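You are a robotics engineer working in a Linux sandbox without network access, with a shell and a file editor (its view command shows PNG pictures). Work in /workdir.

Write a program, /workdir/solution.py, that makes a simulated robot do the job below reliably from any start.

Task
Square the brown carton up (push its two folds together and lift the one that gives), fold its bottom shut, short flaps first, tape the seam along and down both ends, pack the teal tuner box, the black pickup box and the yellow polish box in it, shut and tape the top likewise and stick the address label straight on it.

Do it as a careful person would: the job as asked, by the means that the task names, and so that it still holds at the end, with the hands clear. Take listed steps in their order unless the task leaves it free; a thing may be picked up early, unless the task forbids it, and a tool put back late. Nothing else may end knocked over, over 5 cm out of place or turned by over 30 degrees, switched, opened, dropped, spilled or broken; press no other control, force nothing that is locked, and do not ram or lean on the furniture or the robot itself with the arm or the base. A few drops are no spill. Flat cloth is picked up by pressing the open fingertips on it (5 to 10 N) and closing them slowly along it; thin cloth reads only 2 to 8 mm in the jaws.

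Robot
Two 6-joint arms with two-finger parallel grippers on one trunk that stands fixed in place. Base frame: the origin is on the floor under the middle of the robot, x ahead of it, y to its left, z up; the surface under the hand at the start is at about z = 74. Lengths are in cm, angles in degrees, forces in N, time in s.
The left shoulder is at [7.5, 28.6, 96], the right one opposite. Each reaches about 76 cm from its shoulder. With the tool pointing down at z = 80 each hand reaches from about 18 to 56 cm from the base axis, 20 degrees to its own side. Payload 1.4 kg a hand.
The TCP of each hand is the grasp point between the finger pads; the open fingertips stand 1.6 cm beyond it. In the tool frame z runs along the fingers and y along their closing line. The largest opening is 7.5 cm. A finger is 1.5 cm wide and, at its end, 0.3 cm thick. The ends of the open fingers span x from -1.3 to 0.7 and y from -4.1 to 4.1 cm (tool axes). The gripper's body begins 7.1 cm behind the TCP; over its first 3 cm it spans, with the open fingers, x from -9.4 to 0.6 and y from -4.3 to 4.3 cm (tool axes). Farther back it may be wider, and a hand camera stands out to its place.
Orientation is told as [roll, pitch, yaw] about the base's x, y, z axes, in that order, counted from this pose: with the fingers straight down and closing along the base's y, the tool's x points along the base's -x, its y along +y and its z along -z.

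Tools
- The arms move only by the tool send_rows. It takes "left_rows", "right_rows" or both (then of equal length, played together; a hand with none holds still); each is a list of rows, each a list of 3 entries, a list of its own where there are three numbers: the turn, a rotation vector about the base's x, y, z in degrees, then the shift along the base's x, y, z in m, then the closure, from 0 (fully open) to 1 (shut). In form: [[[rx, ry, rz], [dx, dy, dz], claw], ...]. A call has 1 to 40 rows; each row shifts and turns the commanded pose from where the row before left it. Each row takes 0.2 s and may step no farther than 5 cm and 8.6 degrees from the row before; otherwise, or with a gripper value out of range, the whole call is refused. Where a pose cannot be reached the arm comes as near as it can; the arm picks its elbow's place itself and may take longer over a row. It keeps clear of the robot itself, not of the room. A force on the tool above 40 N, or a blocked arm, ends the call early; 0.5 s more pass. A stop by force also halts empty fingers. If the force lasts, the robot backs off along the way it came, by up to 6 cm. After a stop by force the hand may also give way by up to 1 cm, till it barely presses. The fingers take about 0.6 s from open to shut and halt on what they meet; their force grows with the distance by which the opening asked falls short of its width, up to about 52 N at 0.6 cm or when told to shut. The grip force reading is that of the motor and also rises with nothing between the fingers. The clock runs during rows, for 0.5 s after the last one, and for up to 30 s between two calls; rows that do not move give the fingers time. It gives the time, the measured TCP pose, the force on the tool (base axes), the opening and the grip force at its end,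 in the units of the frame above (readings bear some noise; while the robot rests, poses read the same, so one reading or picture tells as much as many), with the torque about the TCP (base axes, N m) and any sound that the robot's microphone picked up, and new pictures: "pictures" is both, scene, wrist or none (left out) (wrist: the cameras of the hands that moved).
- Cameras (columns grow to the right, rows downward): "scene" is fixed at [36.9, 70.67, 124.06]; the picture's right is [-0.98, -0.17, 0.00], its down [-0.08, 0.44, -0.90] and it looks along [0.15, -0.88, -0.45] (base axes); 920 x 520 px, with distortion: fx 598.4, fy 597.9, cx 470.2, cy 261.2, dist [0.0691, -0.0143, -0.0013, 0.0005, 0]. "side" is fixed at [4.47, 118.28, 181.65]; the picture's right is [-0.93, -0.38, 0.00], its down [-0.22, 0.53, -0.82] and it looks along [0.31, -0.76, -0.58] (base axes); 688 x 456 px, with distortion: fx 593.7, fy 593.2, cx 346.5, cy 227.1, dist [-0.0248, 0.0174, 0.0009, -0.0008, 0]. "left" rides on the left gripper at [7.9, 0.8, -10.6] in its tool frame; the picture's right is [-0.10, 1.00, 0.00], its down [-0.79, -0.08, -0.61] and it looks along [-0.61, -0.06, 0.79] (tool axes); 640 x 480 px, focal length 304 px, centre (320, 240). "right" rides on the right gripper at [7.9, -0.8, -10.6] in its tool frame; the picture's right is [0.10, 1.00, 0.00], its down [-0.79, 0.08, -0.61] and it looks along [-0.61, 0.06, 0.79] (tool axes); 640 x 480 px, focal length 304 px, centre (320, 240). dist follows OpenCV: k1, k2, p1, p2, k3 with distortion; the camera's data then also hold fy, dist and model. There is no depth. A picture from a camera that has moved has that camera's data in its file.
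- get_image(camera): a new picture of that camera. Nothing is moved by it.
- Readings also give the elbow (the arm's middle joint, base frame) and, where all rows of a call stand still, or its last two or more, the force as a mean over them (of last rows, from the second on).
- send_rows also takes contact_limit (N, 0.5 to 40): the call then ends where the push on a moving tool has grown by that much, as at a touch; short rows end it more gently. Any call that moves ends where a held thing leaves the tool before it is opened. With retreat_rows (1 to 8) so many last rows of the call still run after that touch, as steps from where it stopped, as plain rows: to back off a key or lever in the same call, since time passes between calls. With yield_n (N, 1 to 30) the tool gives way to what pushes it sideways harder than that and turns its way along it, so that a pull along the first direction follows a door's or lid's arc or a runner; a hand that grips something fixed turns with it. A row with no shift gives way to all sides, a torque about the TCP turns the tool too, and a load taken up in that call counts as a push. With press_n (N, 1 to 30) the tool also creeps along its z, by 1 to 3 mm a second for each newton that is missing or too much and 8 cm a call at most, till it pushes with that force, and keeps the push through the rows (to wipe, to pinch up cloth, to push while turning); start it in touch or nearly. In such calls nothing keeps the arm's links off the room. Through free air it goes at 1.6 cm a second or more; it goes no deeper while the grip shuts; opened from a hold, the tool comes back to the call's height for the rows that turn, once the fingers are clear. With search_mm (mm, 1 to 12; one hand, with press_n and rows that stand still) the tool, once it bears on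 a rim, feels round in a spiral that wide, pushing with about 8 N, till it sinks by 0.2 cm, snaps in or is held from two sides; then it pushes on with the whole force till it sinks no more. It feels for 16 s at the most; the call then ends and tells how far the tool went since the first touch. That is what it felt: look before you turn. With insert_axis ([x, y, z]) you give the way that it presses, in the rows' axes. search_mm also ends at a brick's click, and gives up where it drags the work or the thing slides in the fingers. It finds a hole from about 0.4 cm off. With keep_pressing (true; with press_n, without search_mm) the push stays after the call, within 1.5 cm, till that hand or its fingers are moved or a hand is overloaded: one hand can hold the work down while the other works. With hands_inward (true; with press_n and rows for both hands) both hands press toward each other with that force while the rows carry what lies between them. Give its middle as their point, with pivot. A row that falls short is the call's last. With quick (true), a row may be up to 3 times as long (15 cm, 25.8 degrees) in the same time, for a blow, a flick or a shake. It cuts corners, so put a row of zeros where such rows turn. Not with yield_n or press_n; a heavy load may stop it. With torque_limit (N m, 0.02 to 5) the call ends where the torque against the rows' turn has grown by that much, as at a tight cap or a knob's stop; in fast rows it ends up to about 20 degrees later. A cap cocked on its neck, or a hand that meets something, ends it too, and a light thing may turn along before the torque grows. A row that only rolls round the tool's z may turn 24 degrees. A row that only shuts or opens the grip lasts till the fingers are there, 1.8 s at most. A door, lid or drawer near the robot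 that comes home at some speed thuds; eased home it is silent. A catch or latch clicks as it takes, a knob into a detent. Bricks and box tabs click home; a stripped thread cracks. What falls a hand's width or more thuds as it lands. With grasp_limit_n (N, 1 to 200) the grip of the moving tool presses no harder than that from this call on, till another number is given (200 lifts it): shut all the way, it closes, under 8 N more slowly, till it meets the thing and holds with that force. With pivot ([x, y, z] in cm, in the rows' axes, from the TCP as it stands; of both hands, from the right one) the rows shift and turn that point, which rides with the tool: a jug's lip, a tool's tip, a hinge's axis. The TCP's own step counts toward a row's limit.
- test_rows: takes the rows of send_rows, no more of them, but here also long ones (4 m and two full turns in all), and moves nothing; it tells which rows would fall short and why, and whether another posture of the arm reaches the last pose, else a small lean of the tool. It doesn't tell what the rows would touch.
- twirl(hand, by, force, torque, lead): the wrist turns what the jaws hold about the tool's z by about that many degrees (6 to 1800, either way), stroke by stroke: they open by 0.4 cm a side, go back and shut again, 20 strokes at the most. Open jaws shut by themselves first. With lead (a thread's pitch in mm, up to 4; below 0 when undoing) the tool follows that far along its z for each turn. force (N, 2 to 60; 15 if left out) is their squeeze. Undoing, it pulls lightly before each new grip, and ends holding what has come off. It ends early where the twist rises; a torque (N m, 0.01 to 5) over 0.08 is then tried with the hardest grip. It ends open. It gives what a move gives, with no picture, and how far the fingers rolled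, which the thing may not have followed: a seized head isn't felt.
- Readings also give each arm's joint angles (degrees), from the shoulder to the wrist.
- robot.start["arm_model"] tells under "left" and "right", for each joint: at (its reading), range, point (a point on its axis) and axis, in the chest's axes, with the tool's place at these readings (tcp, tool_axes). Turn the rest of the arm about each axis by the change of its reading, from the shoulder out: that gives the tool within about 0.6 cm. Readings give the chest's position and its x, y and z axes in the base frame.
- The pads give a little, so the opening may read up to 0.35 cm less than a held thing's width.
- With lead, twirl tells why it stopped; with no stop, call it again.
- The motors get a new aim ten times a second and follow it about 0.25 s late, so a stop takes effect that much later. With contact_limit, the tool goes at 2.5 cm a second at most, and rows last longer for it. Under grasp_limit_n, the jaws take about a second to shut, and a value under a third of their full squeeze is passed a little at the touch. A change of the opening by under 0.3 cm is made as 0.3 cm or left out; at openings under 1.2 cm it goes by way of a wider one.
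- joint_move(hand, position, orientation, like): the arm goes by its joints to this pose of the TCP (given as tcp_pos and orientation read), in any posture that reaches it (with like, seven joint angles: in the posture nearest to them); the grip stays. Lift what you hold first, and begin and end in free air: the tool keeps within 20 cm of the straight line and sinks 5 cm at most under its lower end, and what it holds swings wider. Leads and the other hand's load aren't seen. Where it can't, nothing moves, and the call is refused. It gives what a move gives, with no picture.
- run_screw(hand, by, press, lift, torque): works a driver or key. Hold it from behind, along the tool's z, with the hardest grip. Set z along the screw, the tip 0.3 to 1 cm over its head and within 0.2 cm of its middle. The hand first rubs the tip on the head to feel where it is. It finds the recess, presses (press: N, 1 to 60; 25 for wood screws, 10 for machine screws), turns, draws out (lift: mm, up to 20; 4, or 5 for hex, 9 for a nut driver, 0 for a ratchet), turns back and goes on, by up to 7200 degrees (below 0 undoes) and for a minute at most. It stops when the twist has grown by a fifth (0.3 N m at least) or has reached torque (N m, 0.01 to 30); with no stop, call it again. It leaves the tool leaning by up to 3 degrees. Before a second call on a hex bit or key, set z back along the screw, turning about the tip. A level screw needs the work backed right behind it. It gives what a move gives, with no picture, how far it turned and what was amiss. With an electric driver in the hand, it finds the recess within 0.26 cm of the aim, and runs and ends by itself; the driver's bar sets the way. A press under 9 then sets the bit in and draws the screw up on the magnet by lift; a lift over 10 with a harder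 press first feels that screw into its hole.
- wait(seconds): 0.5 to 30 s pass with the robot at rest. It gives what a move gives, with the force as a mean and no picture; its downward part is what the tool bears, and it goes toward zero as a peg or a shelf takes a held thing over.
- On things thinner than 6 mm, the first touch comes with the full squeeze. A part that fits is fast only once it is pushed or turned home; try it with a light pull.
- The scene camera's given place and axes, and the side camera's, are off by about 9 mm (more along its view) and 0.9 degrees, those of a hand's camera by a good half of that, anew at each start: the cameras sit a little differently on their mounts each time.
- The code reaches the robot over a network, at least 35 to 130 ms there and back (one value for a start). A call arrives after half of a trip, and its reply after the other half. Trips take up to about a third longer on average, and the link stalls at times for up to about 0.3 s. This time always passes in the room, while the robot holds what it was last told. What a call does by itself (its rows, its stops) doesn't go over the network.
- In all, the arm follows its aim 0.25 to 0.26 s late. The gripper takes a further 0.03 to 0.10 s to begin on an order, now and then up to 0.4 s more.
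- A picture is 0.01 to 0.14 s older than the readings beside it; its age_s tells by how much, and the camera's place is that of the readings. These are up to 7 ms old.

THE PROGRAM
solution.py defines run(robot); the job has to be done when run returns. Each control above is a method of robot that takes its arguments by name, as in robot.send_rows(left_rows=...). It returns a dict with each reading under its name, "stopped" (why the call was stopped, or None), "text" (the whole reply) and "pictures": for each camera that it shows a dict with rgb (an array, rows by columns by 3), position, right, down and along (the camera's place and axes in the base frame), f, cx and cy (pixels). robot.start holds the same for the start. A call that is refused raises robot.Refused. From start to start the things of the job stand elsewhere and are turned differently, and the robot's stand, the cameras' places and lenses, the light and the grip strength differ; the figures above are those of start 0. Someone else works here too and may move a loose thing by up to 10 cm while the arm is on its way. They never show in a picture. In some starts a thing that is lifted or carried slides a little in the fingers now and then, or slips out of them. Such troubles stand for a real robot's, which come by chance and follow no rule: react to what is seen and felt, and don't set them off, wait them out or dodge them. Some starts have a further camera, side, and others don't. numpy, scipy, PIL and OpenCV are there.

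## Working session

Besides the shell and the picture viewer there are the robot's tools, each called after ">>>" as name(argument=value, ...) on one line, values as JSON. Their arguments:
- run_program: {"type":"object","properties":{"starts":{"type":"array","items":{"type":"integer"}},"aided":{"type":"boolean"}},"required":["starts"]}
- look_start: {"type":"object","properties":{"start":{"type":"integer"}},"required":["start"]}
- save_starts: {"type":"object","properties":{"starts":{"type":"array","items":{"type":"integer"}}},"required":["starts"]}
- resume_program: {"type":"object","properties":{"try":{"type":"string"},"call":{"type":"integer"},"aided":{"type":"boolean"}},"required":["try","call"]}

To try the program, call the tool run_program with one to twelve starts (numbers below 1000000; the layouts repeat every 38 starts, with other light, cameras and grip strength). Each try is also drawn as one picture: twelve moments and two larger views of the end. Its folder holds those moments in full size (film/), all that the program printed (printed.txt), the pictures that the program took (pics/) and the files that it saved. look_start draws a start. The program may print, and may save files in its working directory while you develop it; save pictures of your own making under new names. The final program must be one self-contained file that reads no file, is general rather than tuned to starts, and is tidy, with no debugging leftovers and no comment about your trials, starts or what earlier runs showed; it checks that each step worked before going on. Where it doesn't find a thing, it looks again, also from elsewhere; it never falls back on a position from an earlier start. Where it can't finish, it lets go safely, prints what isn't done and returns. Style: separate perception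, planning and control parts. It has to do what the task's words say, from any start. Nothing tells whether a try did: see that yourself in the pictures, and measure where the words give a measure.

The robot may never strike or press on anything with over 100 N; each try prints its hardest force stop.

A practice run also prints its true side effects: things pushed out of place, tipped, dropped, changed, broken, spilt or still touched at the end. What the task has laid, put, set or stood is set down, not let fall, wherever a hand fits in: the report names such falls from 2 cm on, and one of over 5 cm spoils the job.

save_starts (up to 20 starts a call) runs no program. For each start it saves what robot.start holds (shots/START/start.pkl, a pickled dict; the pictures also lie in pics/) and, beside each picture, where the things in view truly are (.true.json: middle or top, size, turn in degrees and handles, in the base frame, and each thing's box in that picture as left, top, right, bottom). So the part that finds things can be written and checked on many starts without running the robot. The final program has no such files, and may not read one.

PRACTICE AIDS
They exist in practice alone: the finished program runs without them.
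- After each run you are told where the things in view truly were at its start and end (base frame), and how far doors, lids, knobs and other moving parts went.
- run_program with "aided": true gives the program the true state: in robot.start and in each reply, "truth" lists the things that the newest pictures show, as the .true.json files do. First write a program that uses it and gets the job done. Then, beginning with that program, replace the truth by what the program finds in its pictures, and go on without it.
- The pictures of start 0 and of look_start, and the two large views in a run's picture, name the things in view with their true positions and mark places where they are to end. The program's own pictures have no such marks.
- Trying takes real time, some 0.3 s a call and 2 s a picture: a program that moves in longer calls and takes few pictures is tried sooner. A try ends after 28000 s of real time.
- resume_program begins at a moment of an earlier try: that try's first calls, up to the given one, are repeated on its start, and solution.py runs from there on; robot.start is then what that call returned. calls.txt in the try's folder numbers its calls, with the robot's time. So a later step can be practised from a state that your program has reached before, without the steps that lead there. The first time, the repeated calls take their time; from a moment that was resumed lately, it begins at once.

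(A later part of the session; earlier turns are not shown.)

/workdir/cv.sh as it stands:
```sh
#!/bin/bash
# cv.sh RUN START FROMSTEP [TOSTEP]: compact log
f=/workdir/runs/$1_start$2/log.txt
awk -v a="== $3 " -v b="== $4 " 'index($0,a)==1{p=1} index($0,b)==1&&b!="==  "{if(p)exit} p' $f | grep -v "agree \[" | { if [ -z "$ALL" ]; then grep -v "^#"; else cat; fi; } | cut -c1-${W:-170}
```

>>> run_program(starts=[118,119,120,121,124,125,127,128,129,132], aided=true)

```text
start 118: the program ran to its end; ended at 855 s after 414 calls; force stops 0; side effects: none; picture: runs/099_start118/film.png
truly, at the start (base frame, cm): brown carton middle [52.5, 2.0, 74.2], turned -107.0 degrees; teal tuner box middle [44.4, -28.5, 76.0], turned 5.0 degrees; brown carton inside top [48.2, 3.3, 82.3], turned -107.0 degrees; black pickup box middle [34.1, -28.5, 75.7], turned -87.0 degrees; yellow polish box middle [50.8, -39.8, 75.7], turned -103.0 degrees; address label middle [63.6, -35.1, 81.5], turned -68.0 degrees; brown carton right bottom flap middle [38.6, -13.6, 74.5], turned to -0.0 degrees (shut 90.0, open 0.0); brown carton front bottom flap middle [43.8, 4.6, 74.2], turned to 0.0 degrees (shut 90.0, open 0.0); brown carton back bottom flap middle [39.1, -10.6, 75.1], turned to 0.0 degrees (shut 90.0, open 0.0); brown carton left bottom flap middle [45.0, 7.4, 74.8], turned to 0.0 degrees (shut 90.0, open 0.0); brown carton right wall middle [46.9, -16.2, 74.5], turned to 2.0 degrees (shut 90.0, open 0.0); brown carton back wall middle [47.8, -13.3, 75.1], turned to 178.0 degrees (shut 90.0, open 0.0); brown carton left wall middle [53.4, 4.8, 74.8], turned to 2.0 degrees (shut 90.0, open 0.0); brown carton back top flap middle [56.5, -16.0, 75.1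], turned to 0.0 degrees (shut 90.0, open 0.0); red tape gun middle [47.5, 28.0, 76.9], turned -1.0 degrees; brown carton left top flap middle [61.8, 2.3, 74.8], turned to 0.0 degrees (shut 90.0, open 0.0)
truly, at the end (base frame, cm): brown carton middle [48.1, -6.4, 79.2], turned -144.0 degrees; teal tuner box middle [44.4, 5.9, 76.7], turned 35.0 degrees; brown carton inside top [43.3, 0.2, 74.8], turned -144.0 degrees; black pickup box middle [48.1, -1.4, 76.4], turned -144.0 degrees; yellow polish box middle [48.5, -0.2, 79.9], turned 37.0 degrees; address label middle [41.2, 2.6, 84.5], turned -54.0 degrees; grey bar magnet middle [37.5, 43.5, 74.4], turned -90.0 degrees; red tape gun middle [47.5, 27.9, 76.9], turned -1.0 degrees; grey bar magnet middle [42.5, 43.5, 74.4], turned -90.0 degrees; brown carton right top flap middle [37.5, -4.0, 83.9], turned to 89.9 degrees (shut 90.0, open 0.0); brown carton right wall middle [34.2, -6.4, 79.2], turned to 89.2 degrees (shut 90.0, open 0.0); wound coil middle [49.0, 43.0, 74.7], turned -90.0 degrees; brown carton back top flap middle [40.8, 3.4, 84.3], turned to 90.1 degrees (shut 90.0, open 0.0); brown carton back wall middle [38.4, 6.7, 79.2], turned to 90.8 degrees (shut 90.0, open 0.0); brown carton front top flap middle [45.8, -3.1, 84.3], turned to 90.2 degrees (shut 90.0, open 0.0); brown carton left top flap middle [49.1, 4.3, 83.9], turned to 89.9 degrees (shut 90.0, open 0.0)
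truly, parts that move: brown carton right bottom flap turns from 90 (shut) to 0 (open) degrees: -0 at the start, -0 to 100 on the way, 89.8 at the end; brown carton front bottom flap turns from 90 (shut) to 0 (open) degrees: 0 at the start, -1.5 to 90.3 on the way, 90 at the end; brown carton back bottom flap turns from 90 (shut) to 0 (open) degrees: 0 at the start, -2.1 to 90.3 on the way, 90 at the end; brown carton left bottom flap turns from 90 (shut) to 0 (open) degrees: 0 at the start, 0 to 93.5 on the way, 89.7 at the end; brown carton right wall turns from 90 (shut) to 0 (open) degrees: 2 at the start, 2 to 135.1 on the way, 89.2 at the end; brown carton back wall turns from 90 (shut) to 0 (open) degrees: 178 at the start, 45 to 178 on the way, 90.8 at the end; brown carton left wall turns from 90 (shut) to 0 (open) degrees: 2 at the start, 2 to 135.1 on the way, 89.2 at the end; brown carton back top flap turns from 90 (shut) to 0 (open) degrees: 0 at the start, -2.8 to 90.3 on the way, 90.1 at the end
all done

start 119: the program ran to its end; ended at 818 s after 398 calls; force stops 0; side effects: none; picture: runs/099_start119/film.png
truly, at the start (base frame, cm): brown carton middle [39.5, 6.4, 74.2], turned -96.0 degrees; teal tuner box middle [51.8, -32.3, 76.0], turned 102.0 degrees; brown carton inside top [35.1, 6.9, 82.3], turned -96.0 degrees; black pickup box middle [36.3, -28.4, 75.7], turned -53.0 degrees; yellow polish box middle [36.8, -40.1, 75.7], turned -12.0 degrees; address label middle [61.2, -36.8, 81.5], turned -90.0 degrees; brown carton front bottom flap middle [30.4, 7.4, 74.2], turned to 0.0 degrees (shut 90.0, open 0.0); brown carton left bottom flap middle [31.1, 10.3, 74.8], turned to 0.0 degrees (shut 90.0,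 open 0.0); brown carton back bottom flap middle [28.8, -8.5, 75.1], turned to 0.0 degrees (shut 90.0, open 0.0); brown carton left wall middle [39.8, 9.4, 74.8], turned to 2.0 degrees (shut 90.0, open 0.0); brown carton right bottom flap middle [28.9, -11.6, 74.5], turned to -0.0 degrees (shut 90.0, open 0.0); brown carton back wall middle [37.9, -9.5, 75.1], turned to 178.0 degrees (shut 90.0, open 0.0); brown carton right wall middle [37.6, -12.5, 74.5], turned to 2.0 degrees (shut 90.0, open 0.0); brown carton left top flap middle [48.5, 8.5, 74.8], turned to 0.0 degrees (shut 90.0, open 0.0); brown carton front top flap middle [48.6, 5.5, 74.2], turned to 0.0 degrees (shut 90.0, open 0.0); brown carton back top flap middle [47.0, -10.4, 75.1], turned to 0.0 degrees (shut 90.0, open 0.0)
truly, at the end (base frame, cm): brown carton middle [47.4, -7.7, 79.2], turned -145.0 degrees; teal tuner box middle [44.8, 4.6, 76.7], turned -146.0 degrees; brown carton inside top [42.6, -1.1, 74.8], turned -145.0 degrees; black pickup box middle [48.4, -2.9, 76.4], turned 34.0 degrees; yellow polish box middle [48.4, -1.6, 80.0], turned 35.0 degrees; address label middle [40.8, 1.4, 84.5], turned -55.0 degrees; red tape gun middle [42.4, 28.4, 76.9], turned -2.0 degrees; grey bar magnet middle [32.5, 43.5, 74.4], turned -90.0 degrees; grey bar magnet middle [37.5, 43.5, 74.4], turned -90.0 degrees; brown carton right top flap middle [36.8, -5.2, 83.9], turned to 89.9 degrees (shut 90.0, open 0.0); wound coil middle [44.0, 43.0, 74.7], turned -90.0 degrees; brown carton right wall middle [33.5, -7.6, 79.2], turned to 89.5 degrees (shut 90.0, open 0.0); brown carton back wall middle [37.8, 5.5, 79.2], turned to 90.5 degrees (shut 90.0, open 0.0); brown carton back top flap middle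 [40.2, 2.2, 84.3], turned to 90.1 degrees (shut 90.0, open 0.0); brown carton front top flap middle [45.0, -4.4, 84.3], turned to 90.2 degrees (shut 90.0, open 0.0); wound coil middle [50.0, 43.0, 74.7], turned -90.0 degrees
truly, parts that move: brown carton front bottom flap turns from 90 (shut) to 0 (open) degrees: 0 at the start, -1.5 to 90.3 on the way, 90 at the end; brown carton left bottom flap turns from 90 (shut) to 0 (open) degrees: 0 at the start, 0 to 93.4 on the way, 89.7 at the end; brown carton back bottom flap turns from 90 (shut) to 0 (open) degrees: 0 at the start, -2.1 to 90.3 on the way, 90 at the end; brown carton left wall turns from 90 (shut) to 0 (open) degrees: 2 at the start, 2 to 135.1 on the way, 89.5 at the end; brown carton right bottom flap turns from 90 (shut) to 0 (open) degrees: -0 at the start, -0 to 102 on the way, 89.7 at the end; brown carton back wall turns from 90 (shut) to 0 (open) degrees: 178 at the start, 45 to 178 on the way, 90.5 at the end; brown carton right wall turns from 90 (shut) to 0 (open) degrees: 2 at the start, 2 to 135.1 on the way, 89.5 at the end; brown carton left top flap turns from 90 (shut) to 0 (open) degrees: 0 at the start, 0 to 94.1 on the way, 89.9 at the end
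all done

start 120: the program ran to its end; ended at 847 s after 398 calls; force stops 0; side effects: none; picture: runs/099_start120/film.png
truly, at the start (base frame, cm): brown carton middle [45.8, 9.6, 74.2], turned -83.0 degrees; teal tuner box middle [44.3, -23.6, 76.0], turned -79.0 degrees; brown carton inside top [41.3, 9.0, 82.3], turned -83.0 degrees; black pickup box middle [35.3, -26.2, 75.7], turned 91.0 degrees; yellow polish box middle [56.2, -25.9, 75.7], turned 113.0 degrees; address label middle [69.1, -29.3, 81.5], turned -78.0 degrees; brown carton back bottom flap middle [38.5, -7.4, 75.1], turned to 0.0 degrees (shut 90.0, open 0.0); brown carton front bottom flap middle [36.7, 8.5, 74.2], turned to 0.0 degrees (shut 90.0, open 0.0); brown carton left bottom flap middle [36.7, 11.5, 74.8], turned to 0.0 degrees (shut 90.0, open 0.0); brown carton back wall middle [47.6, -6.3, 75.1], turned to 178.0 degrees (shut 90.0, open 0.0); brown carton left wall middle [45.4, 12.5, 74.8], turned to 2.0 degrees (shut 90.0, open 0.0); brown carton back top flap middle [56.7, -5.3, 75.1], turned to 0.0 degrees (shut 90.0, open 0.0); brown carton left top flap middle [54.1, 13.5, 74.8], turned to 0.0 degrees (shut 90.0, open 0.0); brown carton front top flap middle [54.8, 10.6, 74.2], turned to 0.0 degrees (shut 90.0, open 0.0); red tape gun middle [49.6, 30.9, 76.9], turned 2.0 degrees; label feeder middle [71.6, -28.8, 77.7], turned -78.0 degrees
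truly, at the end (base frame, cm): brown carton middle [48.3, -7.8, 79.2], turned -143.0 degrees; teal tuner box middle [44.3, 4.4, 76.7], turned -146.0 degrees; brown carton inside top [43.5, -1.2, 74.8], turned -143.0 degrees; black pickup box middle [48.4, -2.8, 76.4], turned 36.0 degrees; yellow polish box middle [48.5, -1.7, 79.9], turned -143.0 degrees; address label middle [41.2, 0.9, 84.5], turned -55.0 degrees; brown carton right top flap middle [37.7, -5.5, 83.9], turned to 89.9 degrees (shut 90.0, open 0.0); grey bar magnet middle [37.5, 48.5, 74.4], turned -90.0 degrees; brown carton right wall middle [34.4, -7.9, 79.2], turned to 89.5 degrees (shut 90.0, open 0.0); red tape gun middle [49.5, 30.6, 76.9], turned 3.0 degrees; grey bar magnet middle [42.5, 48.5, 74.4], turned -90.0 degrees; brown carton front top flap middle [45.9, -4.5, 84.3], turned to 90.2 degrees (shut 90.0, open 0.0); brown carton back wall middle [38.5, 5.3, 79.2], turned to 90.5 degrees (shut 90.0, open 0.0); brown carton back top flap middle [40.9, 2.0, 84.3], turned to 90.1 degrees (shut 90.0, open 0.0); wound coil middle [49.0, 48.0, 74.7], turned -90.0 degrees; brown carton left top flap middle [49.1, 3.0, 83.9], turned to 89.9 degrees (shut 90.0, open 0.0)
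truly, parts that move: brown carton back bottom flap turns from 90 (shut) to 0 (open) degrees: 0 at the start, -2.1 to 90.3 on the way, 90 at the end; brown carton front bottom flap turns from 90 (shut) to 0 (open) degrees: 0 at the start, -1.5 to 90.3 on the way, 90 at the end; brown carton left bottom flap turns from 90 (shut) to 0 (open) degrees: 0 at the start, 0 to 94.1 on the way, 89.7 at the end; brown carton back wall turns from 90 (shut) to 0 (open) degrees: 178 at the start, 45 to 178 on the way, 90.5 at the end; brown carton left wall turns from 90 (shut) to 0 (open) degrees: 2 at the start, 2 to 135.1 on the way, 89.5 at the end; brown carton back top flap turns from 90 (shut) to 0 (open) degrees: 0 at the start, -2.5 to 90.3 on the way, 90.1 at the end; brown carton left top flap turns from 90 (shut) to 0 (open) degrees: 0 at the start, 0 to 94.2 on the way, 89.9 at the end; brown carton front top flap turns from 90 (shut) to 0 (open) degrees: 0 at the start, -0.9 to 90.3 on the way, 90.2 at the end
all done

start 121: the program ran to its end; ended at 720 s after 365 calls; force stops 0; side effects: none; picture: runs/099_start121/film.png
truly, at the start (base frame, cm): brown carton middle [46.5, 0.5, 74.2], turned -90.0 degrees; teal tuner box middle [48.5, -44.8, 76.0], turned -158.0 degrees; brown carton inside top [42.0, 0.5, 82.3], turned -90.0 degrees; black pickup box middle [34.5, -37.0, 75.7], turned -90.0 degrees; yellow polish box middle [51.9, -32.3, 75.7], turned 82.0 degrees; address label middle [63.5, -38.0, 81.5], turned -90.0 degrees; brown carton left bottom flap middle [37.8, 3.5, 74.8], turned to 0.0 degrees (shut 90.0, open 0.0); brown carton front bottom flap middle [37.4, 0.5, 74.2], turned to 0.0 degrees (shut 90.0,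 open 0.0); brown carton left wall middle [46.5, 3.5, 74.8], turned to 2.0 degrees (shut 90.0, open 0.0); brown carton back bottom flap middle [37.4, -15.5, 75.1], turned to 0.0 degrees (shut 90.0, open 0.0); brown carton back wall middle [46.5, -15.5, 75.1], turned to 178.0 degrees (shut 90.0, open 0.0); brown carton left top flap middle [55.2, 3.5, 74.8], turned to 0.0 degrees (shut 90.0, open 0.0); brown carton front top flap middle [55.6, 0.5, 74.2], turned to 0.0 degrees (shut 90.0, open 0.0); red tape gun middle [48.9, 22.2, 76.9], turned 5.0 degrees; brown carton back top flap middle [55.6, -15.5, 75.1], turned to 0.0 degrees (shut 90.0, open 0.0); grey bar magnet middle [37.5, 38.5, 74.4], turned -90.0 degrees
truly, at the end (base frame, cm): brown carton middle [48.1, -7.5, 79.2], turned -143.0 degrees; teal tuner box middle [44.4, 4.4, 76.7], turned -145.0 degrees; brown carton inside top [43.2, -1.0, 74.8], turned -143.0 degrees; black pickup box middle [48.4, -3.2, 76.4], turned -144.0 degrees; yellow polish box middle [48.4, -1.5, 79.9], turned 37.0 degrees; address label middle [63.5, -38.0, 81.5], turned -90.0 degrees; grey bar magnet middle [37.5, 38.5, 74.4], turned -90.0 degrees; grey bar magnet middle [42.5, 38.5, 74.4], turned -90.0 degrees; brown carton right top flap middle [37.4, -5.3, 84.1], turned to 87.7 degrees (shut 90.0, open 0.0); brown carton right wall middle [34.2, -7.8, 79.2], turned to 89.4 degrees (shut 90.0, open 0.0); brown carton back top flap middle [40.1, 2.9, 86.8], turned to 52.1 degrees (shut 90.0, open 0.0); wound coil middle [49.0, 38.0, 74.7], turned -90.0 degrees; red tape gun middle [33.4, 7.1, 76.9], turned 44.0 degrees; brown carton front top flap middle [46.2, -5.0, 86.8], turned to 51.9 degrees (shut 90.0, open 0.0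); brown carton back wall middle [38.1, 5.4, 79.2], turned to 90.6 degrees (shut 90.0, open 0.0); wound coil middle [55.0, 38.0, 74.7], turned -90.0 degrees
truly, parts that move: brown carton left bottom flap turns from 90 (shut) to 0 (open) degrees: 0 at the start, 0 to 93.6 on the way, 89.7 at the end; brown carton front bottom flap turns from 90 (shut) to 0 (open) degrees: 0 at the start, -1.4 to 90.3 on the way, 90 at the end; brown carton left wall turns from 90 (shut) to 0 (open) degrees: 2 at the start, 2 to 135.1 on the way, 89.4 at the end; brown carton back bottom flap turns from 90 (shut) to 0 (open) degrees: 0 at the start, -2.1 to 90.3 on the way, 90 at the end; brown carton back wall turns from 90 (shut) to 0 (open) degrees: 178 at the start, 45 to 178 on the way, 90.6 at the end; brown carton left top flap turns from 90 (shut) to 0 (open) degrees: 0 at the start, 0 to 93.2 on the way, 87.6 at the end; brown carton front top flap turns from 90 (shut) to 0 (open) degrees: 0 at the start, 0 to 90.3 on the way, 51.9 at the end; brown carton back top flap turns from 90 (shut) to 0 (open) degrees: 0 at the start, -2.4 to 90.3 on the way, 52.1 at the end
trouble in tape2 there is no room to take the tape gun

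start 124: the program ran to its end; ended at 786 s after 394 calls; force stops 0; side effects: none; picture: runs/099_start124/film.png
truly, at the start (base frame, cm): brown carton middle [48.4, 10.2, 74.2], turned -100.0 degrees; teal tuner box middle [37.6, -25.3, 76.0], turned 43.0 degrees; brown carton inside top [44.0, 11.0, 82.3], turned -100.0 degrees; black pickup box middle [33.7, -36.4, 75.7], turned 8.0 degrees; yellow polish box middle [50.8, -27.9, 75.7], turned 44.0 degrees; address label middle [63.8, -33.3, 81.5], turned -96.0 degrees; brown carton back bottom flap middle [36.6, -3.9, 75.1], turned to 0.0 degrees (shut 90.0, open 0.0); brown carton front bottom flap middle [39.4, 11.8, 74.2], turned to 0.0 degrees (shut 90.0, open 0.0); brown carton right bottom flap middle [36.4, -6.9, 74.5], turned to -0.0 degrees (shut 90.0, open 0.0); brown carton left bottom flap middle [40.3, 14.7, 74.8], turned to 0.0 degrees (shut 90.0, open 0.0); brown carton back wall middle [45.6, -5.5, 75.1], turned to 178.0 degrees (shut 90.0, open 0.0); brown carton right wall middle [45.0, -8.5, 74.5], turned to 2.0 degrees (shut 90.0, open 0.0); brown carton left wall middle [48.9, 13.2, 74.8], turned to 2.0 degrees (shut 90.0, open 0.0); brown carton right top flap middle [53.6, -10.0, 74.5], turned to -0.0 degrees (shut 90.0, open 0.0); brown carton back top flap middle [54.6, -7.1, 75.1], turned to 0.0 degrees (shut 90.0, open 0.0); brown carton front top flap middle [57.4, 8.6, 74.2], turned to 0.0 degrees (shut 90.0, open 0.0)
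truly, at the end (base frame, cm): brown carton middle [48.2, -7.5, 79.2], turned -145.0 degrees; teal tuner box middle [44.7, 4.9, 76.7], turned 32.0 degrees; brown carton inside top [43.6, -0.8, 74.8], turned -145.0 degrees; black pickup box middle [48.7, -2.8, 76.4], turned 35.0 degrees; yellow polish box middle [48.5, -1.5, 79.9], turned 36.0 degrees; address label middle [41.2, 1.7, 84.5], turned -57.0 degrees; grey bar magnet middle [37.5, 48.5, 74.4], turned -90.0 degrees; brown carton right top flap middle [37.6, -4.9, 83.9], turned to 89.9 degrees (shut 90.0, open 0.0); brown carton right wall middle [34.3, -7.2, 79.2], turned to 89.1 degrees (shut 90.0, open 0.0); red tape gun middle [50.5, 33.3, 76.9], turned 5.0 degrees; grey bar magnet middle [42.5, 48.5, 74.4], turned -90.0 degrees; brown carton back wall middle [38.7, 5.8, 79.2], turned to 90.9 degrees (shut 90.0, open 0.0); brown carton back top flap middle [41.0, 2.5, 84.3], turned to 90.1 degrees (shut 90.0, open 0.0); brown carton front top flap middle [45.9, -4.2, 84.3], turned to 90.2 degrees (shut 90.0, open 0.0); wound coil middle [49.0, 48.0, 74.7], turned -90.0 degrees; brown carton left top flap middle [49.4, 3.1, 83.9], turned to 89.9 degrees (shut 90.0, open 0.0)
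truly, parts that move: brown carton back bottom flap turns from 90 (shut) to 0 (open) degrees: 0 at the start, -2.2 to 90.3 on the way, 90 at the end; brown carton front bottom flap turns from 90 (shut) to 0 (open) degrees: 0 at the start, -1.4 to 90.3 on the way, 90 at the end; brown carton right bottom flap turns from 90 (shut) to 0 (open) degrees: -0 at the start, -0.3 to 101.8 on the way, 89.8 at the end; brown carton left bottom flap turns from 90 (shut) to 0 (open) degrees: 0 at the start, 0 to 92.6 on the way, 89.7 at the end; brown carton back wall turns from 90 (shut) to 0 (open) degrees: 178 at the start, 45 to 178 on the way, 90.9 at the end; brown carton right wall turns from 90 (shut) to 0 (open) degrees: 2 at the start, 2 to 135.1 on the way, 89.1 at the end; brown carton left wall turns from 90 (shut) to 0 (open) degrees: 2 at the start, 2 to 135.1 on the way, 89.1 at the end; brown carton right top flap turns from 90 (shut) to 0 (open) degrees: -0 at the start, -1.5 to 100.1 on the way, 89.9 at the end
all done

start 125: the program ran to its end; ended at 803 s after 403 calls; force stops 1, the hardest at 40 N; side effects: none; picture: runs/099_start125/film.png
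truly, at the start (base frame, cm): brown carton middle [39.1, 7.6, 74.2], turned -68.0 degrees; teal tuner box middle [43.4, -28.3, 76.0], turned 80.0 degrees; brown carton inside top [35.0, 5.9, 82.3], turned -68.0 degrees; black pickup box middle [35.3, -32.7, 75.7], turned 93.0 degrees; yellow polish box middle [53.2, -33.6, 75.7], turned -57.0 degrees; address label middle [65.9, -29.4, 81.5], turned -107.0 degrees; brown carton left bottom flap middle [29.9, 7.1, 74.8], turned to 0.0 degrees (shut 90.0, open 0.0); brown carton front bottom flap middle [30.7, 4.2, 74.2], turned to 0.0 degrees (shut 90.0, open 0.0); brown carton left wall middle [38.0, 10.4, 74.8], turned to 2.0 degrees (shut 90.0, open 0.0); brown carton back bottom flap middle [36.6, -10.7, 75.1], turned to 0.0 degrees (shut 90.0, open 0.0); brown carton left top flap middle [46.2, 13.6, 74.8], turned to 0.0 degrees (shut 90.0, open 0.0); brown carton back wall middle [45.1, -7.3, 75.1], turned to 178.0 degrees (shut 90.0, open 0.0); brown carton front top flap middle [47.6, 11.0, 74.2], turned to 0.0 degrees (shut 90.0, open 0.0); brown carton back top flap middle [53.5, -3.9, 75.1], turned to 0.0 degrees (shut 90.0, open 0.0); red tape gun middle [47.6, 31.3, 76.9], turned 8.0 degrees; label feeder middle [68.4, -30.2, 77.7], turned -107.0 degrees
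truly, at the end (base frame, cm): brown carton middle [47.9, -7.5, 79.2], turned -144.0 degrees; teal tuner box middle [44.2, 4.6, 76.7], turned 33.0 degrees; brown carton inside top [43.1, -0.9, 74.8], turned -144.0 degrees; black pickup box middle [47.9, -2.8, 76.4], turned -145.0 degrees; yellow polish box middle [49.0, -1.2, 80.0], turned 36.0 degrees; address label middle [41.2, 1.7, 84.5], turned -54.0 degrees; red tape gun middle [47.7, 30.9, 76.9], turned 8.0 degrees; grey bar magnet middle [37.5, 48.5, 74.4], turned -90.0 degrees; brown carton right top flap middle [37.3, -5.0, 83.9], turned to 89.9 degrees (shut 90.0, open 0.0); brown carton right wall middle [34.0, -7.4, 79.2], turned to 89.5 degrees (shut 90.0, open 0.0); grey bar magnet middle [42.5, 48.5, 74.4], turned -90.0 degrees; brown carton back wall middle [38.2, 5.7, 79.2], turned to 90.5 degrees (shut 90.0, open 0.0); brown carton back top flap middle [40.6, 2.4, 84.3], turned to 90.2 degrees (shut 90.0, open 0.0); brown carton front top flap middle [45.5, -4.2, 84.3], turned to 90.2 degrees (shut 90.0, open 0.0); wound coil middle [49.0, 48.0, 74.7], turned -90.0 degrees; brown carton left top flap middle [48.8, 3.3, 83.9], turned to 89.9 degrees (shut 90.0, open 0.0)
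truly, parts that move: brown carton left bottom flap turns from 90 (shut) to 0 (open) degrees: 0 at the start, 0 to 94.5 on the way, 89.7 at the end; brown carton front bottom flap turns from 90 (shut) to 0 (open) degrees: 0 at the start, -1.5 to 90.3 on the way, 90 at the end; brown carton left wall turns from 90 (shut) to 0 (open) degrees: 2 at the start, 2 to 135.1 on the way, 89.5 at the end; brown carton back bottom flap turns from 90 (shut) to 0 (open) degrees: 0 at the start, -2 to 90.3 on the way, 90 at the end; brown carton left top flap turns from 90 (shut) to 0 (open) degrees: 0 at the start, 0 to 93.6 on the way, 89.9 at the end; brown carton back wall turns from 90 (shut) to 0 (open) degrees: 178 at the start, 45 to 178 on the way, 90.5 at the end; brown carton front top flap turns from 90 (shut) to 0 (open) degrees: 0 at the start, 0 to 90.3 on the way, 90.2 at the end; brown carton back top flap turns from 90 (shut) to 0 (open) degrees: 0 at the start, -3.5 to 90.3 on the way, 90.2 at the end
all done

start 127: the program ran to its end; ended at 977 s after 488 calls; force stops 0; side effects: none; picture: runs/099_start127/film.png
truly, at the start (base frame, cm): brown carton middle [49.2, 13.2, 74.2], turned -100.0 degrees; teal tuner box middle [46.9, -23.0, 76.0], turned -95.0 degrees; brown carton inside top [44.8, 14.0, 82.3], turned -100.0 degrees; black pickup box middle [37.5, -27.0, 75.7], turned -99.0 degrees; yellow polish box middle [48.4, -35.0, 75.7], turned -10.0 degrees; address label middle [63.8, -28.3, 81.5], turned -100.0 degrees; brown carton front bottom flap middle [40.2, 14.8, 74.2], turned to 0.0 degrees (shut 90.0, open 0.0); brown carton back bottom flap middle [37.4, -1.0, 75.1], turned to 0.0 degrees (shut 90.0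, open 0.0); brown carton left bottom flap middle [41.1, 17.7, 74.8], turned to 0.0 degrees (shut 90.0, open 0.0); brown carton right bottom flap middle [37.3, -4.0, 74.5], turned to -0.0 degrees (shut 90.0, open 0.0); brown carton right wall middle [45.9, -5.5, 74.5], turned to 2.0 degrees (shut 90.0, open 0.0); brown carton back wall middle [46.4, -2.6, 75.1], turned to 178.0 degrees (shut 90.0, open 0.0); brown carton left wall middle [49.7, 16.2, 74.8], turned to 2.0 degrees (shut 90.0, open 0.0); brown carton right top flap middle [54.5, -7.0, 74.5], turned to -0.0 degrees (shut 90.0, open 0.0); brown carton back top flap middle [55.4, -4.1, 75.1], turned to 0.0 degrees (shut 90.0, open 0.0); brown carton front top flap middle [58.2, 11.6, 74.2], turned to 0.0 degrees (shut 90.0, open 0.0)
truly, at the end (base frame, cm): brown carton middle [47.8, -7.2, 79.2], turned -144.0 degrees; teal tuner box middle [44.2, 5.1, 76.7], turned -147.0 degrees; brown carton inside top [43.0, -0.6, 74.8], turned -144.0 degrees; black pickup box middle [48.0, -2.3, 76.4], turned -144.0 degrees; yellow polish box middle [48.4, -1.0, 79.9], turned 37.0 degrees; address label middle [40.8, 1.8, 84.5], turned -54.0 degrees; red tape gun middle [47.8, 33.4, 76.9], turned -3.0 degrees; grey bar magnet middle [37.5, 48.5, 74.4], turned -90.0 degrees; brown carton right top flap middle [37.2, -4.7, 83.9], turned to 89.9 degrees (shut 90.0, open 0.0); brown carton right wall middle [33.9, -7.1, 79.2], turned to 89.4 degrees (shut 90.0, open 0.0); grey bar magnet middle [42.5, 48.5, 74.4], turned -90.0 degrees; brown carton back wall middle [38.1, 6.0, 79.2], turned to 90.6 degrees (shut 90.0, open 0.0); brown carton back top flap middle [40.5, 2.7, 84.3], turned to 90.1 degrees (shut 90.0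, open 0.0); brown carton front top flap middle [45.4, -3.9, 84.3], turned to 90.2 degrees (shut 90.0, open 0.0); wound coil middle [49.0, 48.0, 74.7], turned -90.0 degrees; brown carton left top flap middle [48.8, 3.5, 83.9], turned to 89.9 degrees (shut 90.0, open 0.0)
truly, parts that move: brown carton front bottom flap turns from 90 (shut) to 0 (open) degrees: 0 at the start, -1.5 to 90.3 on the way, 90 at the end; brown carton back bottom flap turns from 90 (shut) to 0 (open) degrees: 0 at the start, -2.1 to 90.3 on the way, 90 at the end; brown carton left bottom flap turns from 90 (shut) to 0 (open) degrees: 0 at the start, 0 to 95.2 on the way, 89.7 at the end; brown carton right bottom flap turns from 90 (shut) to 0 (open) degrees: -0 at the start, -0 to 100.2 on the way, 89.8 at the end; brown carton right wall turns from 90 (shut) to 0 (open) degrees: 2 at the start, 2 to 135.1 on the way, 89.4 at the end; brown carton back wall turns from 90 (shut) to 0 (open) degrees: 178 at the start, 45 to 178 on the way, 90.6 at the end; brown carton left wall turns from 90 (shut) to 0 (open) degrees: 2 at the start, 2 to 135.1 on the way, 89.4 at the end; brown carton right top flap turns from 90 (shut) to 0 (open) degrees: -0 at the start, -3.2 to 100.1 on the way, 89.9 at the end
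all done

start 128: the program ran to its end; ended at 799 s after 383 calls; force stops 0; side effects: none; picture: runs/099_start128/film.png
truly, at the start (base frame, cm): brown carton middle [47.8, 10.9, 74.2], turned -115.0 degrees; teal tuner box middle [43.5, -26.5, 76.0], turned -91.0 degrees; brown carton inside top [43.8, 12.8, 82.3], turned -115.0 degrees; black pickup box middle [33.6, -26.1, 75.7], turned -97.0 degrees; yellow polish box middle [52.6, -26.4, 75.7], turned 72.0 degrees; address label middle [63.3, -31.3, 81.5], turned -107.0 degrees; brown carton back bottom flap middle [32.7, 0.3, 75.1], turned to 0.0 degrees (shut 90.0, open 0.0); brown carton right bottom flap middle [31.8, -2.6, 74.5], turned to -0.0 degrees (shut 90.0, open 0.0); brown carton back wall middle [41.0, -3.6, 75.1], turned to 178.0 degrees (shut 90.0, open 0.0); brown carton front bottom flap middle [39.5, 14.8, 74.2], turned to 0.0 degrees (shut 90.0, open 0.0); brown carton right wall middle [39.7, -6.3, 74.5], turned to 2.0 degrees (shut 90.0, open 0.0); brown carton left bottom flap middle [41.2, 17.3, 74.8], turned to 0.0 degrees (shut 90.0, open 0.0); brown carton right top flap middle [47.6, -10.1, 74.5], turned to -0.0 degrees (shut 90.0, open 0.0); brown carton back top flap middle [49.2, -7.5, 75.1], turned to 0.0 degrees (shut 90.0, open 0.0); brown carton left wall middle [49.1, 13.6, 74.8], turned to 2.0 degrees (shut 90.0, open 0.0); brown carton front top flap middle [56.1, 7.0, 74.2], turned to 0.0 degrees (shut 90.0, open 0.0)
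truly, at the end (base frame, cm): brown carton middle [48.2, -7.2, 79.2], turned -146.0 degrees; teal tuner box middle [44.8, 5.0, 76.7], turned -148.0 degrees; brown carton inside top [43.7, -0.5, 74.8], turned -146.0 degrees; black pickup box middle [48.4, -2.9, 76.4], turned -146.0 degrees; yellow polish box middle [48.2, -1.3, 80.0], turned 35.0 degrees; address label middle [41.8, 1.9, 84.5], turned -57.0 degrees; red tape gun middle [47.3, 33.3, 76.9], turned -2.0 degrees; grey bar magnet middle [37.5, 48.5, 74.4], turned -90.0 degrees; brown carton right top flap middle [37.6, -4.4, 83.9], turned to 89.9 degrees (shut 90.0, open 0.0); brown carton right wall middle [34.3, -6.7, 79.2], turned to 89.0 degrees (shut 90.0, open 0.0); grey bar magnet middle [42.5, 48.5, 74.4], turned -90.0 degrees; brown carton back wall middle [38.9, 6.2, 79.2], turned to 91.0 degrees (shut 90.0, open 0.0); brown carton back top flap middle [41.2, 2.8, 84.3], turned to 90.1 degrees (shut 90.0, open 0.0); brown carton front top flap middle [46.0, -3.9, 84.3], turned to 90.2 degrees (shut 90.0, open 0.0); wound coil middle [49.0, 48.0, 74.7], turned -90.0 degrees; brown carton left top flap middle [49.5, 3.4, 83.9], turned to 89.9 degrees (shut 90.0, open 0.0)
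truly, parts that move: brown carton back bottom flap turns from 90 (shut) to 0 (open) degrees: 0 at the start, -2.1 to 90.3 on the way, 90 at the end; brown carton right bottom flap turns from 90 (shut) to 0 (open) degrees: -0 at the start, -0 to 104.1 on the way, 89.9 at the end; brown carton back wall turns from 90 (shut) to 0 (open) degrees: 178 at the start, 45 to 178 on the way, 91 at the end; brown carton front bottom flap turns from 90 (shut) to 0 (open) degrees: 0 at the start, -1.5 to 90.3 on the way, 90 at the end; brown carton right wall turns from 90 (shut) to 0 (open) degrees: 2 at the start, 2 to 135.1 on the way, 89 at the end; brown carton left bottom flap turns from 90 (shut) to 0 (open) degrees: 0 at the start, 0 to 93 on the way, 89.7 at the end; brown carton right top flap turns from 90 (shut) to 0 (open) degrees: -0 at the start, -3.3 to 100.6 on the way, 89.9 at the end; brown carton back top flap turns from 90 (shut) to 0 (open) degrees: 0 at the start, -2 to 90.3 on the way, 90.1 at the end
all done

start 129: the program ran to its end; ended at 281 s after 153 calls; force stops 3, the hardest at 42 N; side effects: none; picture: runs/099_start129/film.png
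truly, at the start (base frame, cm): brown carton middle [46.5, 10.5, 74.2], turned -90.0 degrees; teal tuner box middle [43.0, -27.0, 76.0], turned -90.0 degrees; brown carton inside top [42.0, 10.5, 82.3], turned -90.0 degrees; black pickup box middle [31.9, -25.3, 75.7], turned -70.0 degrees; yellow polish box middle [50.3, -24.7, 75.7], turned 83.0 degrees; address label middle [63.5, -28.0, 81.5], turned -90.0 degrees; brown carton back bottom flap middle [37.4, -5.5, 75.1], turned to 0.0 degrees (shut 90.0, open 0.0); brown carton left bottom flap middle [37.8, 13.5, 74.8], turned to 0.0 degrees (shut 90.0, open 0.0); brown carton front bottom flap middle [37.4, 10.5, 74.2], turned to 0.0 degrees (shut 90.0, open 0.0); brown carton back wall middle [46.5, -5.5, 75.1], turned to 178.0 degrees (shut 90.0, open 0.0); brown carton left wall middle [46.5, 13.5, 74.8], turned to 2.0 degrees (shut 90.0, open 0.0); brown carton back top flap middle [55.6, -5.5, 75.1], turned to 0.0 degrees (shut 90.0, open 0.0); brown carton left top flap middle [55.2, 13.5, 74.8], turned to 0.0 degrees (shut 90.0, open 0.0); brown carton front top flap middle [55.6, 10.5, 74.2], turned to 0.0 degrees (shut 90.0, open 0.0); red tape gun middle [48.9, 32.2, 76.9], turned 5.0 degrees; label feeder middle [66.1, -28.0, 77.7], turned -90.0 degrees
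truly, at the end (base frame, cm): brown carton middle [47.5, 7.2, 87.0], turned -148.0 degrees; teal tuner box middle [43.0, -27.0, 76.0], turned -90.0 degrees; brown carton inside top [51.8, 0.3, 91.5], turned -148.0 degrees; black pickup box middle [31.9, -25.3, 75.7], turned -70.0 degrees; yellow polish box middle [50.3, -24.7, 75.7], turned 83.0 degrees; address label middle [63.5, -28.0, 81.5], turned -90.0 degrees; brown carton right bottom flap middle [39.1, -6.6, 95.8], turned to 1.4 degrees (shut 90.0, open 0.0); brown carton front bottom flap middle [47.5, 7.3, 96.1], turned to -0.2 degrees (shut 90.0, open 0.0); brown carton back bottom flap middle [49.5, -9.0, 96.3], turned to -0.5 degrees (shut 90.0, open 0.0); brown carton right wall middle [39.0, -6.7, 87.1], turned to 64.9 degrees (shut 90.0, open 0.0); red tape gun middle [48.9, 32.2, 76.9], turned 5.0 degrees; brown carton back wall middle [49.6, -9.0, 87.1], turned to 115.1 degrees (shut 90.0, open 0.0); brown carton right top flap middle [38.6, -6.8, 78.4], turned to -6.3 degrees (shut 90.0, open 0.0); wound coil middle [49.0, 48.0, 74.7], turned -90.0 degrees; brown carton front top flap middle [47.1, 7.9, 78.0], turned to -12.4 degrees (shut 90.0, open 0.0); brown carton left bottom flap middle [58.1, 4.9, 95.8], turned to 0.0 degrees (shut 90.0, open 0.0)
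truly, parts that move: brown carton back bottom flap turns from 90 (shut) to 0 (open) degrees: 0 at the start, -2.2 to 0 on the way, -0.5 at the end; brown carton left bottom flap turns from 90 (shut) to 0 (open) degrees: 0 at the start, 0 to 0 on the way, 0 at the end; brown carton front bottom flap turns from 90 (shut) to 0 (open) degrees: 0 at the start, -2.5 to 1.4 on the way, -0.2 at the end; brown carton back wall turns from 90 (shut) to 0 (open) degrees: 178 at the start, 45 to 178 on the way, 115.1 at the end; brown carton left wall turns from 90 (shut) to 0 (open) degrees: 2 at the start, 2 to 135.1 on the way, 64.9 at the end; brown carton back top flap turns from 90 (shut) to 0 (open) degrees: 0 at the start, 0 to 3 on the way, 0.5 at the end; brown carton left top flap turns from 90 (shut) to 0 (open) degrees: 0 at the start, 0 to 20.2 on the way, 5.7 at the end; brown carton front top flap turns from 90 (shut) to 0 (open) degrees: 0 at the start, -30.5 to 1.3 on the way, -12.4 at the end
trouble in stand_up the left arm was stopped

start 132: the program ran to its end; ended at 975 s after 484 calls; force stops 0; side effects: none; picture: runs/099_start132/film.png
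truly, at the start (base frame, cm): brown carton middle [43.9, 8.7, 74.2], turned -72.0 degrees; teal tuner box middle [43.2, -27.0, 76.0], turned -94.0 degrees; brown carton inside top [39.7, 7.3, 82.3], turned -72.0 degrees; black pickup box middle [35.0, -25.7, 75.7], turned -84.0 degrees; yellow polish box middle [54.4, -28.3, 75.7], turned -88.0 degrees; address label middle [63.6, -29.9, 81.5], turned -65.0 degrees; brown carton left bottom flap middle [34.6, 8.8, 74.8], turned to 0.0 degrees (shut 90.0, open 0.0); brown carton front bottom flap middle [35.2, 5.8, 74.2], turned to 0.0 degrees (shut 90.0, open 0.0); brown carton back bottom flap middle [40.2, -9.3, 75.1], turned to 0.0 degrees (shut 90.0, open 0.0); brown carton left wall middle [42.9, 11.6, 74.8], turned to 2.0 degrees (shut 90.0, open 0.0); brown carton back wall middle [48.9, -6.5, 75.1], turned to 178.0 degrees (shut 90.0, open 0.0); brown carton left top flap middle [51.2, 14.3, 74.8], turned to 0.0 degrees (shut 90.0, open 0.0); brown carton front top flap middle [52.6, 11.6, 74.2], turned to 0.0 degrees (shut 90.0, open 0.0); brown carton back top flap middle [57.6, -3.6, 75.1], turned to 0.0 degrees (shut 90.0, open 0.0); label feeder middle [65.9, -28.8, 77.7], turned -65.0 degrees
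truly, at the end (base frame, cm): brown carton middle [47.8, -7.1, 79.2], turned -144.0 degrees; teal tuner box middle [44.2, 5.2, 76.7], turned -146.0 degrees; brown carton inside top [43.1, -0.5, 74.8], turned -144.0 degrees; black pickup box middle [47.9, -2.7, 76.4], turned -144.0 degrees; yellow polish box middle [44.7, -3.5, 79.8], turned -143.0 degrees; address label middle [41.1, 1.9, 84.5], turned -52.0 degrees; brown carton right top flap middle [37.2, -4.7, 83.9], turned to 89.9 degrees (shut 90.0, open 0.0); grey bar magnet middle [37.5, 48.5, 74.4], turned -90.0 degrees; brown carton right wall middle [33.9, -7.1, 79.2], turned to 89.3 degrees (shut 90.0, open 0.0); grey bar magnet middle [42.5, 48.5, 74.4], turned -90.0 degrees; brown carton back wall middle [38.1, 6.1, 79.2], turned to 90.7 degrees (shut 90.0, open 0.0); brown carton back top flap middle [40.5, 2.8, 84.3], turned to 90.1 degrees (shut 90.0, open 0.0); brown carton front top flap middle [45.5, -3.8, 84.3], turned to 90.2 degrees (shut 90.0, open 0.0); red tape gun middle [53.0, 35.3, 76.9], turned 0.0 degrees; wound coil middle [49.0, 48.0, 74.7], turned -90.0 degrees; brown carton left top flap middle [48.8, 3.6, 83.9], turned to 89.9 degrees (shut 90.0, open 0.0)
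truly, parts that move: brown carton left bottom flap turns from 90 (shut) to 0 (open) degrees: 0 at the start, 0 to 93.6 on the way, 89.7 at the end; brown carton front bottom flap turns from 90 (shut) to 0 (open) degrees: 0 at the start, -1.5 to 90.3 on the way, 90 at the end; brown carton back bottom flap turns from 90 (shut) to 0 (open) degrees: 0 at the start, -2.1 to 90.3 on the way, 90 at the end; brown carton left wall turns from 90 (shut) to 0 (open) degrees: 2 at the start, 2 to 135.1 on the way, 89.3 at the end; brown carton back wall turns from 90 (shut) to 0 (open) degrees: 178 at the start, 45 to 178 on the way, 90.7 at the end; brown carton left top flap turns from 90 (shut) to 0 (open) degrees: 0 at the start, 0 to 94.4 on the way, 89.9 at the end; brown carton front top flap turns from 90 (shut) to 0 (open) degrees: 0 at the start, 0 to 90.3 on the way, 90.2 at the end; brown carton back top flap turns from 90 (shut) to 0 (open) degrees: 0 at the start, -3.1 to 90.3 on the way, 90.1 at the end
all done
```

```bash
cd /workdir; for f in runs/099_start*/log.txt; do echo "-- $f $(grep -c SABOTAGE $f)"; awk '/^==/{s=$2} /MISHAP|force|left the tool|held thing|would meet|out of reach/{print s": "substr($0,1,170)}' $f | head -7; done; W=150 ./cv.sh 099 121 tape2 | head -40
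```

```text
-- runs/099_start118/log.txt 0
-- runs/099_start119/log.txt 0
-- runs/099_start120/log.txt 0
pack: #218 t457 r [ 43.9 -22.5  81.8] F1 g3.47 w 89.5 stopped in row 5 (right hand): the held thing left the tool; the commanded pose is now the measured one stopped in row 5 (
-- runs/099_start121/log.txt 0
tape2: #314 t634 l [31.3  6.9 92.3] F1 g0.0 w 89.4 stopped in row 7 (left hand): the held thing left the tool; the commanded pose is now the measured one stopped in row 7 (left 
tape2: !  MISHAP there is no room to take the tape gun ['tape:3081', 'tape:2778', 'bring:2733', 'pick_up:2703']
tape2: !  MISHAP there is no room to take the tape gun ['tape:3081', 'tape:2778', 'bring:2733', 'pick_up:2703']
tape2: !  MISHAP there is no room to take the tape gun ['tape:3081', 'tape:2778', 'bring:2733', 'pick_up:2703']
-- runs/099_start124/log.txt 0
-- runs/099_start125/log.txt 0
label: #365 t722 r [ 62.2 -28.2  82.5] F2 g0.02 w 89.5 stopped in row 1 (right hand): the force on the tool passed its limit at 40 N (the readings are from after the stop); the 
-- runs/099_start127/log.txt 1
turn_over: !  MISHAP it has not turned over ['turn_over:3093', 'turn_over:2552']
-- runs/099_start128/log.txt 0
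-- runs/099_start129/log.txt 1
stand_up: #106 t198 l [ 44.    7.9 101.1] F7 g3.99 w 73.4 stopped in row 5 (left hand): the force on the tool passed its limit at 42 N (the readings are from after the stop); the c
stand_up: !  MISHAP the left arm was stopped ['stand_up:3060', 'shift:2506', 'move:2054', 'play:2028']
stand_up: #124 t231 l [ 47.4   9.1 100.2] F12 g4.03 w 60.0 stopped in row 1 (left hand): the force on the tool passed its limit at 41 N (the readings are from after the stop); the 
stand_up: !  MISHAP the left arm was stopped ['stand_up:3060', 'shift:2507', 'settle:2144', 'play:2028']
stand_up: #143 t269 l [ 48.3   8.3 101.2] F17 g3.99 w 61.0 stopped in row 1 (left hand): the force on the tool passed its limit at 41 N (the readings are from after the stop); the 
stand_up: !  MISHAP the left arm was stopped ['stand_up:3060', 'shift:2507', 'settle:2144', 'play:2028']
-- runs/099_start132/log.txt 0
tape2: !  MISHAP the roller has left its track ['tape:3081', 'tape:2785', 'g:3201', 'stroke:2771']
== tape2 from call 299 cpu 77 MB 270
   hold ease 1.27 lean 48
   SEEN [43.  -0.9 79.3] 37.6 shear 0 [90 90 90 90] agree 0.3 views 1 cpu 0.36
   TRUE [43.  -0.8 79.2] 37.0 up 0 wall 89.4 B [90, 90, 90, 90] T [90, 90, 90, 90]
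   after hold_down [-0.  -0.2  0.1] [ 0.2 -0.1 -0.1]
   TRUE [43.  -0.8 79.2] 37.0 up 0 wall 89.4 B [90, 90, 90, 90] T [90, 90, 90, 90]
   note tape gun [33.5 21.1] 39 err [-0.1 -0.2] 0.3
   note tape gun [33.6 21.2] 40 err [-0.1 -0.1] 0.9
   slip [-0.  0.  0.] 0.0 roller [-0.  0. -0.]
   note tape gun [33.2  7.2] 45 err [ -0.4 -14.2] 5.7
!  MISHAP there is no room to take the tape gun ['tape:3081', 'tape:2778', 'bring:2733', 'pick_up:2703']
   TRUE [43.  -0.8 79.2] 37.0 up 0 wall 89.4 B [90, 90, 90, 90] T [89, 90, 85, 85]
   SEEN [43.1 -0.8 79.3] 37.7 shear 0 [87 90 51 54] agree 0.23 views 2 cpu 0.71
   TRUE [43.  -0.8 79.2] 37.0 up 0 wall 89.4 B [90, 90, 90, 90] T [88, 88, 52, 52]
   hold ease 1.21 lean 48
   SEEN [43.1 -0.8 79.3] 37.0 shear 0 [90 93 90 90] agree 0.26 views 1 cpu 0.24
   TRUE [43.  -0.8 79.2] 37.0 up 0 wall 89.4 B [90, 90, 90, 90] T [90, 90, 90, 90]
   after hold_down [-0.1  0.   0. ] [-0.  -0.3 -0.2]
   TRUE [43.  -0.8 79.2] 37.0 up 0 wall 89.4 B [90, 90, 90, 90] T [90, 90, 90, 90]
!  MISHAP there is no room to take the tape gun ['tape:3081', 'tape:2778', 'bring:2733', 'pick_up:2703']
   TRUE [43.  -0.8 79.2] 37.0 up 0 wall 89.4 B [90, 90, 90, 90] T [90, 90, 90, 90]
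   SEEN [43.  -0.9 79.3] 37.4 shear 0 [87 90 51 54] agree 0.22 views 2 cpu 0.67
   TRUE [43.  -0.8 79.2] 37.0 up 0 wall 89.4 B [90, 90, 90, 90] T [88, 88, 52, 52]
   hold ease 1.3 lean 48
   SEEN [43.1 -0.9 79.3] 36.9 shear 0 [90 90 90 90] agree 0.27 views 1 cpu 0.45
   TRUE [43.  -0.8 79.2] 37.0 up 0 wall 89.4 B [90, 90, 90, 90] T [90, 90, 90, 90]
   after hold_down [-0.  -0.1 -0.2] [ 0.1 -0.  -0.1]
   TRUE [43.  -0.8 79.2] 37.0 up 0 wall 89.4 B [90, 90, 90, 90] T [90, 90, 90, 90]
!  MISHAP there is no room to take the tape gun ['tape:3081', 'tape:2778', 'bring:2733', 'pick_up:2703']
   TRUE [43.  -0.8 79.2] 37.0 up 0 wall 89.4 B [90, 90, 90, 90] T [90, 90, 90, 90]
!! TROUBLE there is no room to take the tape gun ['do:3025', 'tape:3081', 'tape:2778', 'bring:2733', 'pick_up:2703']
   TRUE [43.  -0.8 79.2] 37.0 up 0 wall 89.4 B [90, 90, 90, 90] T [88, 88, 52, 52]
```

```bash
cd /workdir; ALL=1 W=150 ./cv.sh 099 129 stand_up | head -60
```

```text
== stand_up from call 72 cpu 24 MB 293
   rear right [45.2 -0.9] 82 -> [43.5 -1. ] 38 tool z [ 0.8  0.4 -0.4] cpu 1.06
#73 t133 l [ 31.   32.3 102.5] F2 g0.0 w 83.9 
#74 t139 r [31.5  0.1 92.1] F3 g7.49 w 83.9 
#75 t140 r [34.9  1.6 90.8] F4 g7.49 w 83.9 
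#76 t141 r [34.9  1.6 90.6] F3 g7.49 w 83.9 
#77 t142 r [34.6  1.6 90.2] F2 g1.91 w 83.9 
#78 t146 r [44.8  0.1 99.7] F3 g0.66 w 82.6 
#79 t148 r [44.9  0.1 99.7] F1 g0.26 w 82.5 
#80 t153 r [ 49.   -6.9 100. ] F7 g0.26 w 82.5 
#81 t154 r [49.1 -7.  99.9] F3 g0.26 w 82.5 
#82 t155 r [ 49.4  -6.8 100.4] F6 g0.26 w 82.5 
#83 t156 r [49.4 -6.8 98.4] F5 g0.26 w 82.5 
#84 t158 r [49.5 -6.7 98.4] F4 g3.96 w 82.4 
#85 t159 r [ 47.6  -8.3 102.8] F2 g3.96 w 82.4 
#86 t162 l [ 36.7  11.3 105.5] F5 g0.0 w 82.4 
#88 t164 r [ 35.1  -8.7 106.2] F1 g3.96 w 82.4 
   SEEN [42.9 -1.9 87.2] 38.4 shear 16 [ 0  0 -3  0] agree 0.14 views 2 cpu 1.16
   TRUE [43.8 -0.9 87.1] 38.0 up 180 wall 82.4 B [0, 0, 1, 0] T [0, 0, 1, 0]
   shift right [42.9 -1.9] 38 -> [43.5 -1. ] 38 tool z [ 0.4  0.3 -0.9] cpu 0.1
#90 t168 l [ 30.6  32.  102.6] F3 g0.0 w 82.4 
#91 t170 r [ 38.6   4.9 101.9] F6 g3.96 w 82.4 
#92 t171 r [40.5  6.3 97.5] F6 g3.96 w 82.4 
#93 t172 r [40.6  6.4 97.5] F2 g0.26 w 82.1 
#94 t174 r [41.1  7.3 99.4] F8 g0.26 w 82.1 
#95 t175 r [41.1  7.3 99.4] F5 g0.26 w 82.1 
#96 t176 r [41.2  7.2 99.3] F3 g0.26 w 82.1 
#97 t177 r [41.5  7.4 97.6] F8 g0.26 w 80.7 
#98 t178 r [41.5  7.3 97.6] F6 g3.96 w 80.7 
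#99 t180 r [ 39.4   5.5 101.7] F4 g3.96 w 80.7 
#100 t182 l [ 36.7  11.2 105.7] F3 g0.0 w 80.7 
#102 t184 r [ 35.1  -9.  106.2] F2 g3.96 w 80.7 
   SEEN [44.8 -0.5 87.2] 38.8 shear 9 [3 0 0 0] agree 0.18 views 2 cpu 1.08
   TRUE [44.6 -0.2 87.1] 38.0 up 180 wall 80.7 B [0, 0, 0, 0] T [0, 0, 1, 1]
   shift left [44.8 -0.5] 39 -> [43.5 -1. ] 38 tool z [ 0.6  0.4 -0.7] cpu 0.12
#104 t188 r [ 30.7 -31.9 102.7] F3 g3.96 w 80.7 
#105 t196 l [ 40.9   6.9 101. ] F5 g3.99 w 80.7 
#106 t198 l [ 44.    7.9 101.1] F7 g3.99 w 73.4 stopped in row 5 (left hand): the force on the tool passed its limit at 42 N (the readings are from af
!  MISHAP the left arm was stopped ['stand_up:3060', 'shift:2506', 'move:2054', 'play:2028']
   TRUE [45.8  0.  87.1] 38.0 up 180 wall 73.4 B [0, 0, 1, 0] T [0, 0, -2, 1]
#108 t199 l [ 44.    8.  101.2] F10 g3.99 w 73.4 
#109 t201 l [ 47.   10.3 107.4] F4 g3.99 w 73.4 
#110 t201 r [ 30.4 -31.8 102.7] F3 g3.96 w 73.4 
#111 t203 r [ 29.7 -31.8 106.6] F4 g3.96 w 73.4 
#112 t204 r [ 30.7 -31.9 102.6] F2 g3.96 w 73.4 
#113 t205 r [ 30.7 -31.9 102.6] F3 g3.96 w 73.4 
#114 t210 l [ 30.7  32.2 101.9] F2 g3.99 w 73.4 
#115 t210 l [ 30.7  32.  102.6] F3 g3.99 w 73.4 
#116 t213 l [ 37.1  11.4 105.6] F3 g3.99 w 73.4 
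#118 t216 r [ 37.6 -13.  104.3] F2 g3.96 w 73.4 
   SEEN [45.8  0.2 87.2] 38.3 shear 17 [0 0 0 0] agree 0.21 views 2 cpu 2.02
   TRUE [45.8  0.1 87.1] 38.0 up 180 wall 73.4 B [0, 0, 1, 0] T [0, 0, -1, 1]
   shift left [45.8  0.2] 38 -> [43.5 -1. ] 38 tool z [ 0.6  0.4 -0.7] cpu 0.11
#120 t221 r [ 30.4 -32.2 102.6] F3 g3.96 w 73.4 
#121 t228 l [ 42.9   8.  101. ] F3 g3.99 w 73.4 
#122 t229 l [46.4  9.5 99.4] F27 g3.99 w 61.0 
#123 t230 l [46.8  9.4 98.8] F29 g4.03 w 61.0 
#124 t231 l [ 47.4   9.1 100.2] F12 g4.03 w 60.0 stopped in row 1 (left hand): the force on the tool passed its limit at 41 N (the readings are from a
!  MISHAP the left arm was stopped ['stand_up:3060', 'shift:2507', 'settle:2144', 'play:2028']
   TRUE [48.8  0.3 87.1] 38.0 up 179 wall 60.0 B [0, 5, 0, 0] T [1, -1, -12, 1]
```

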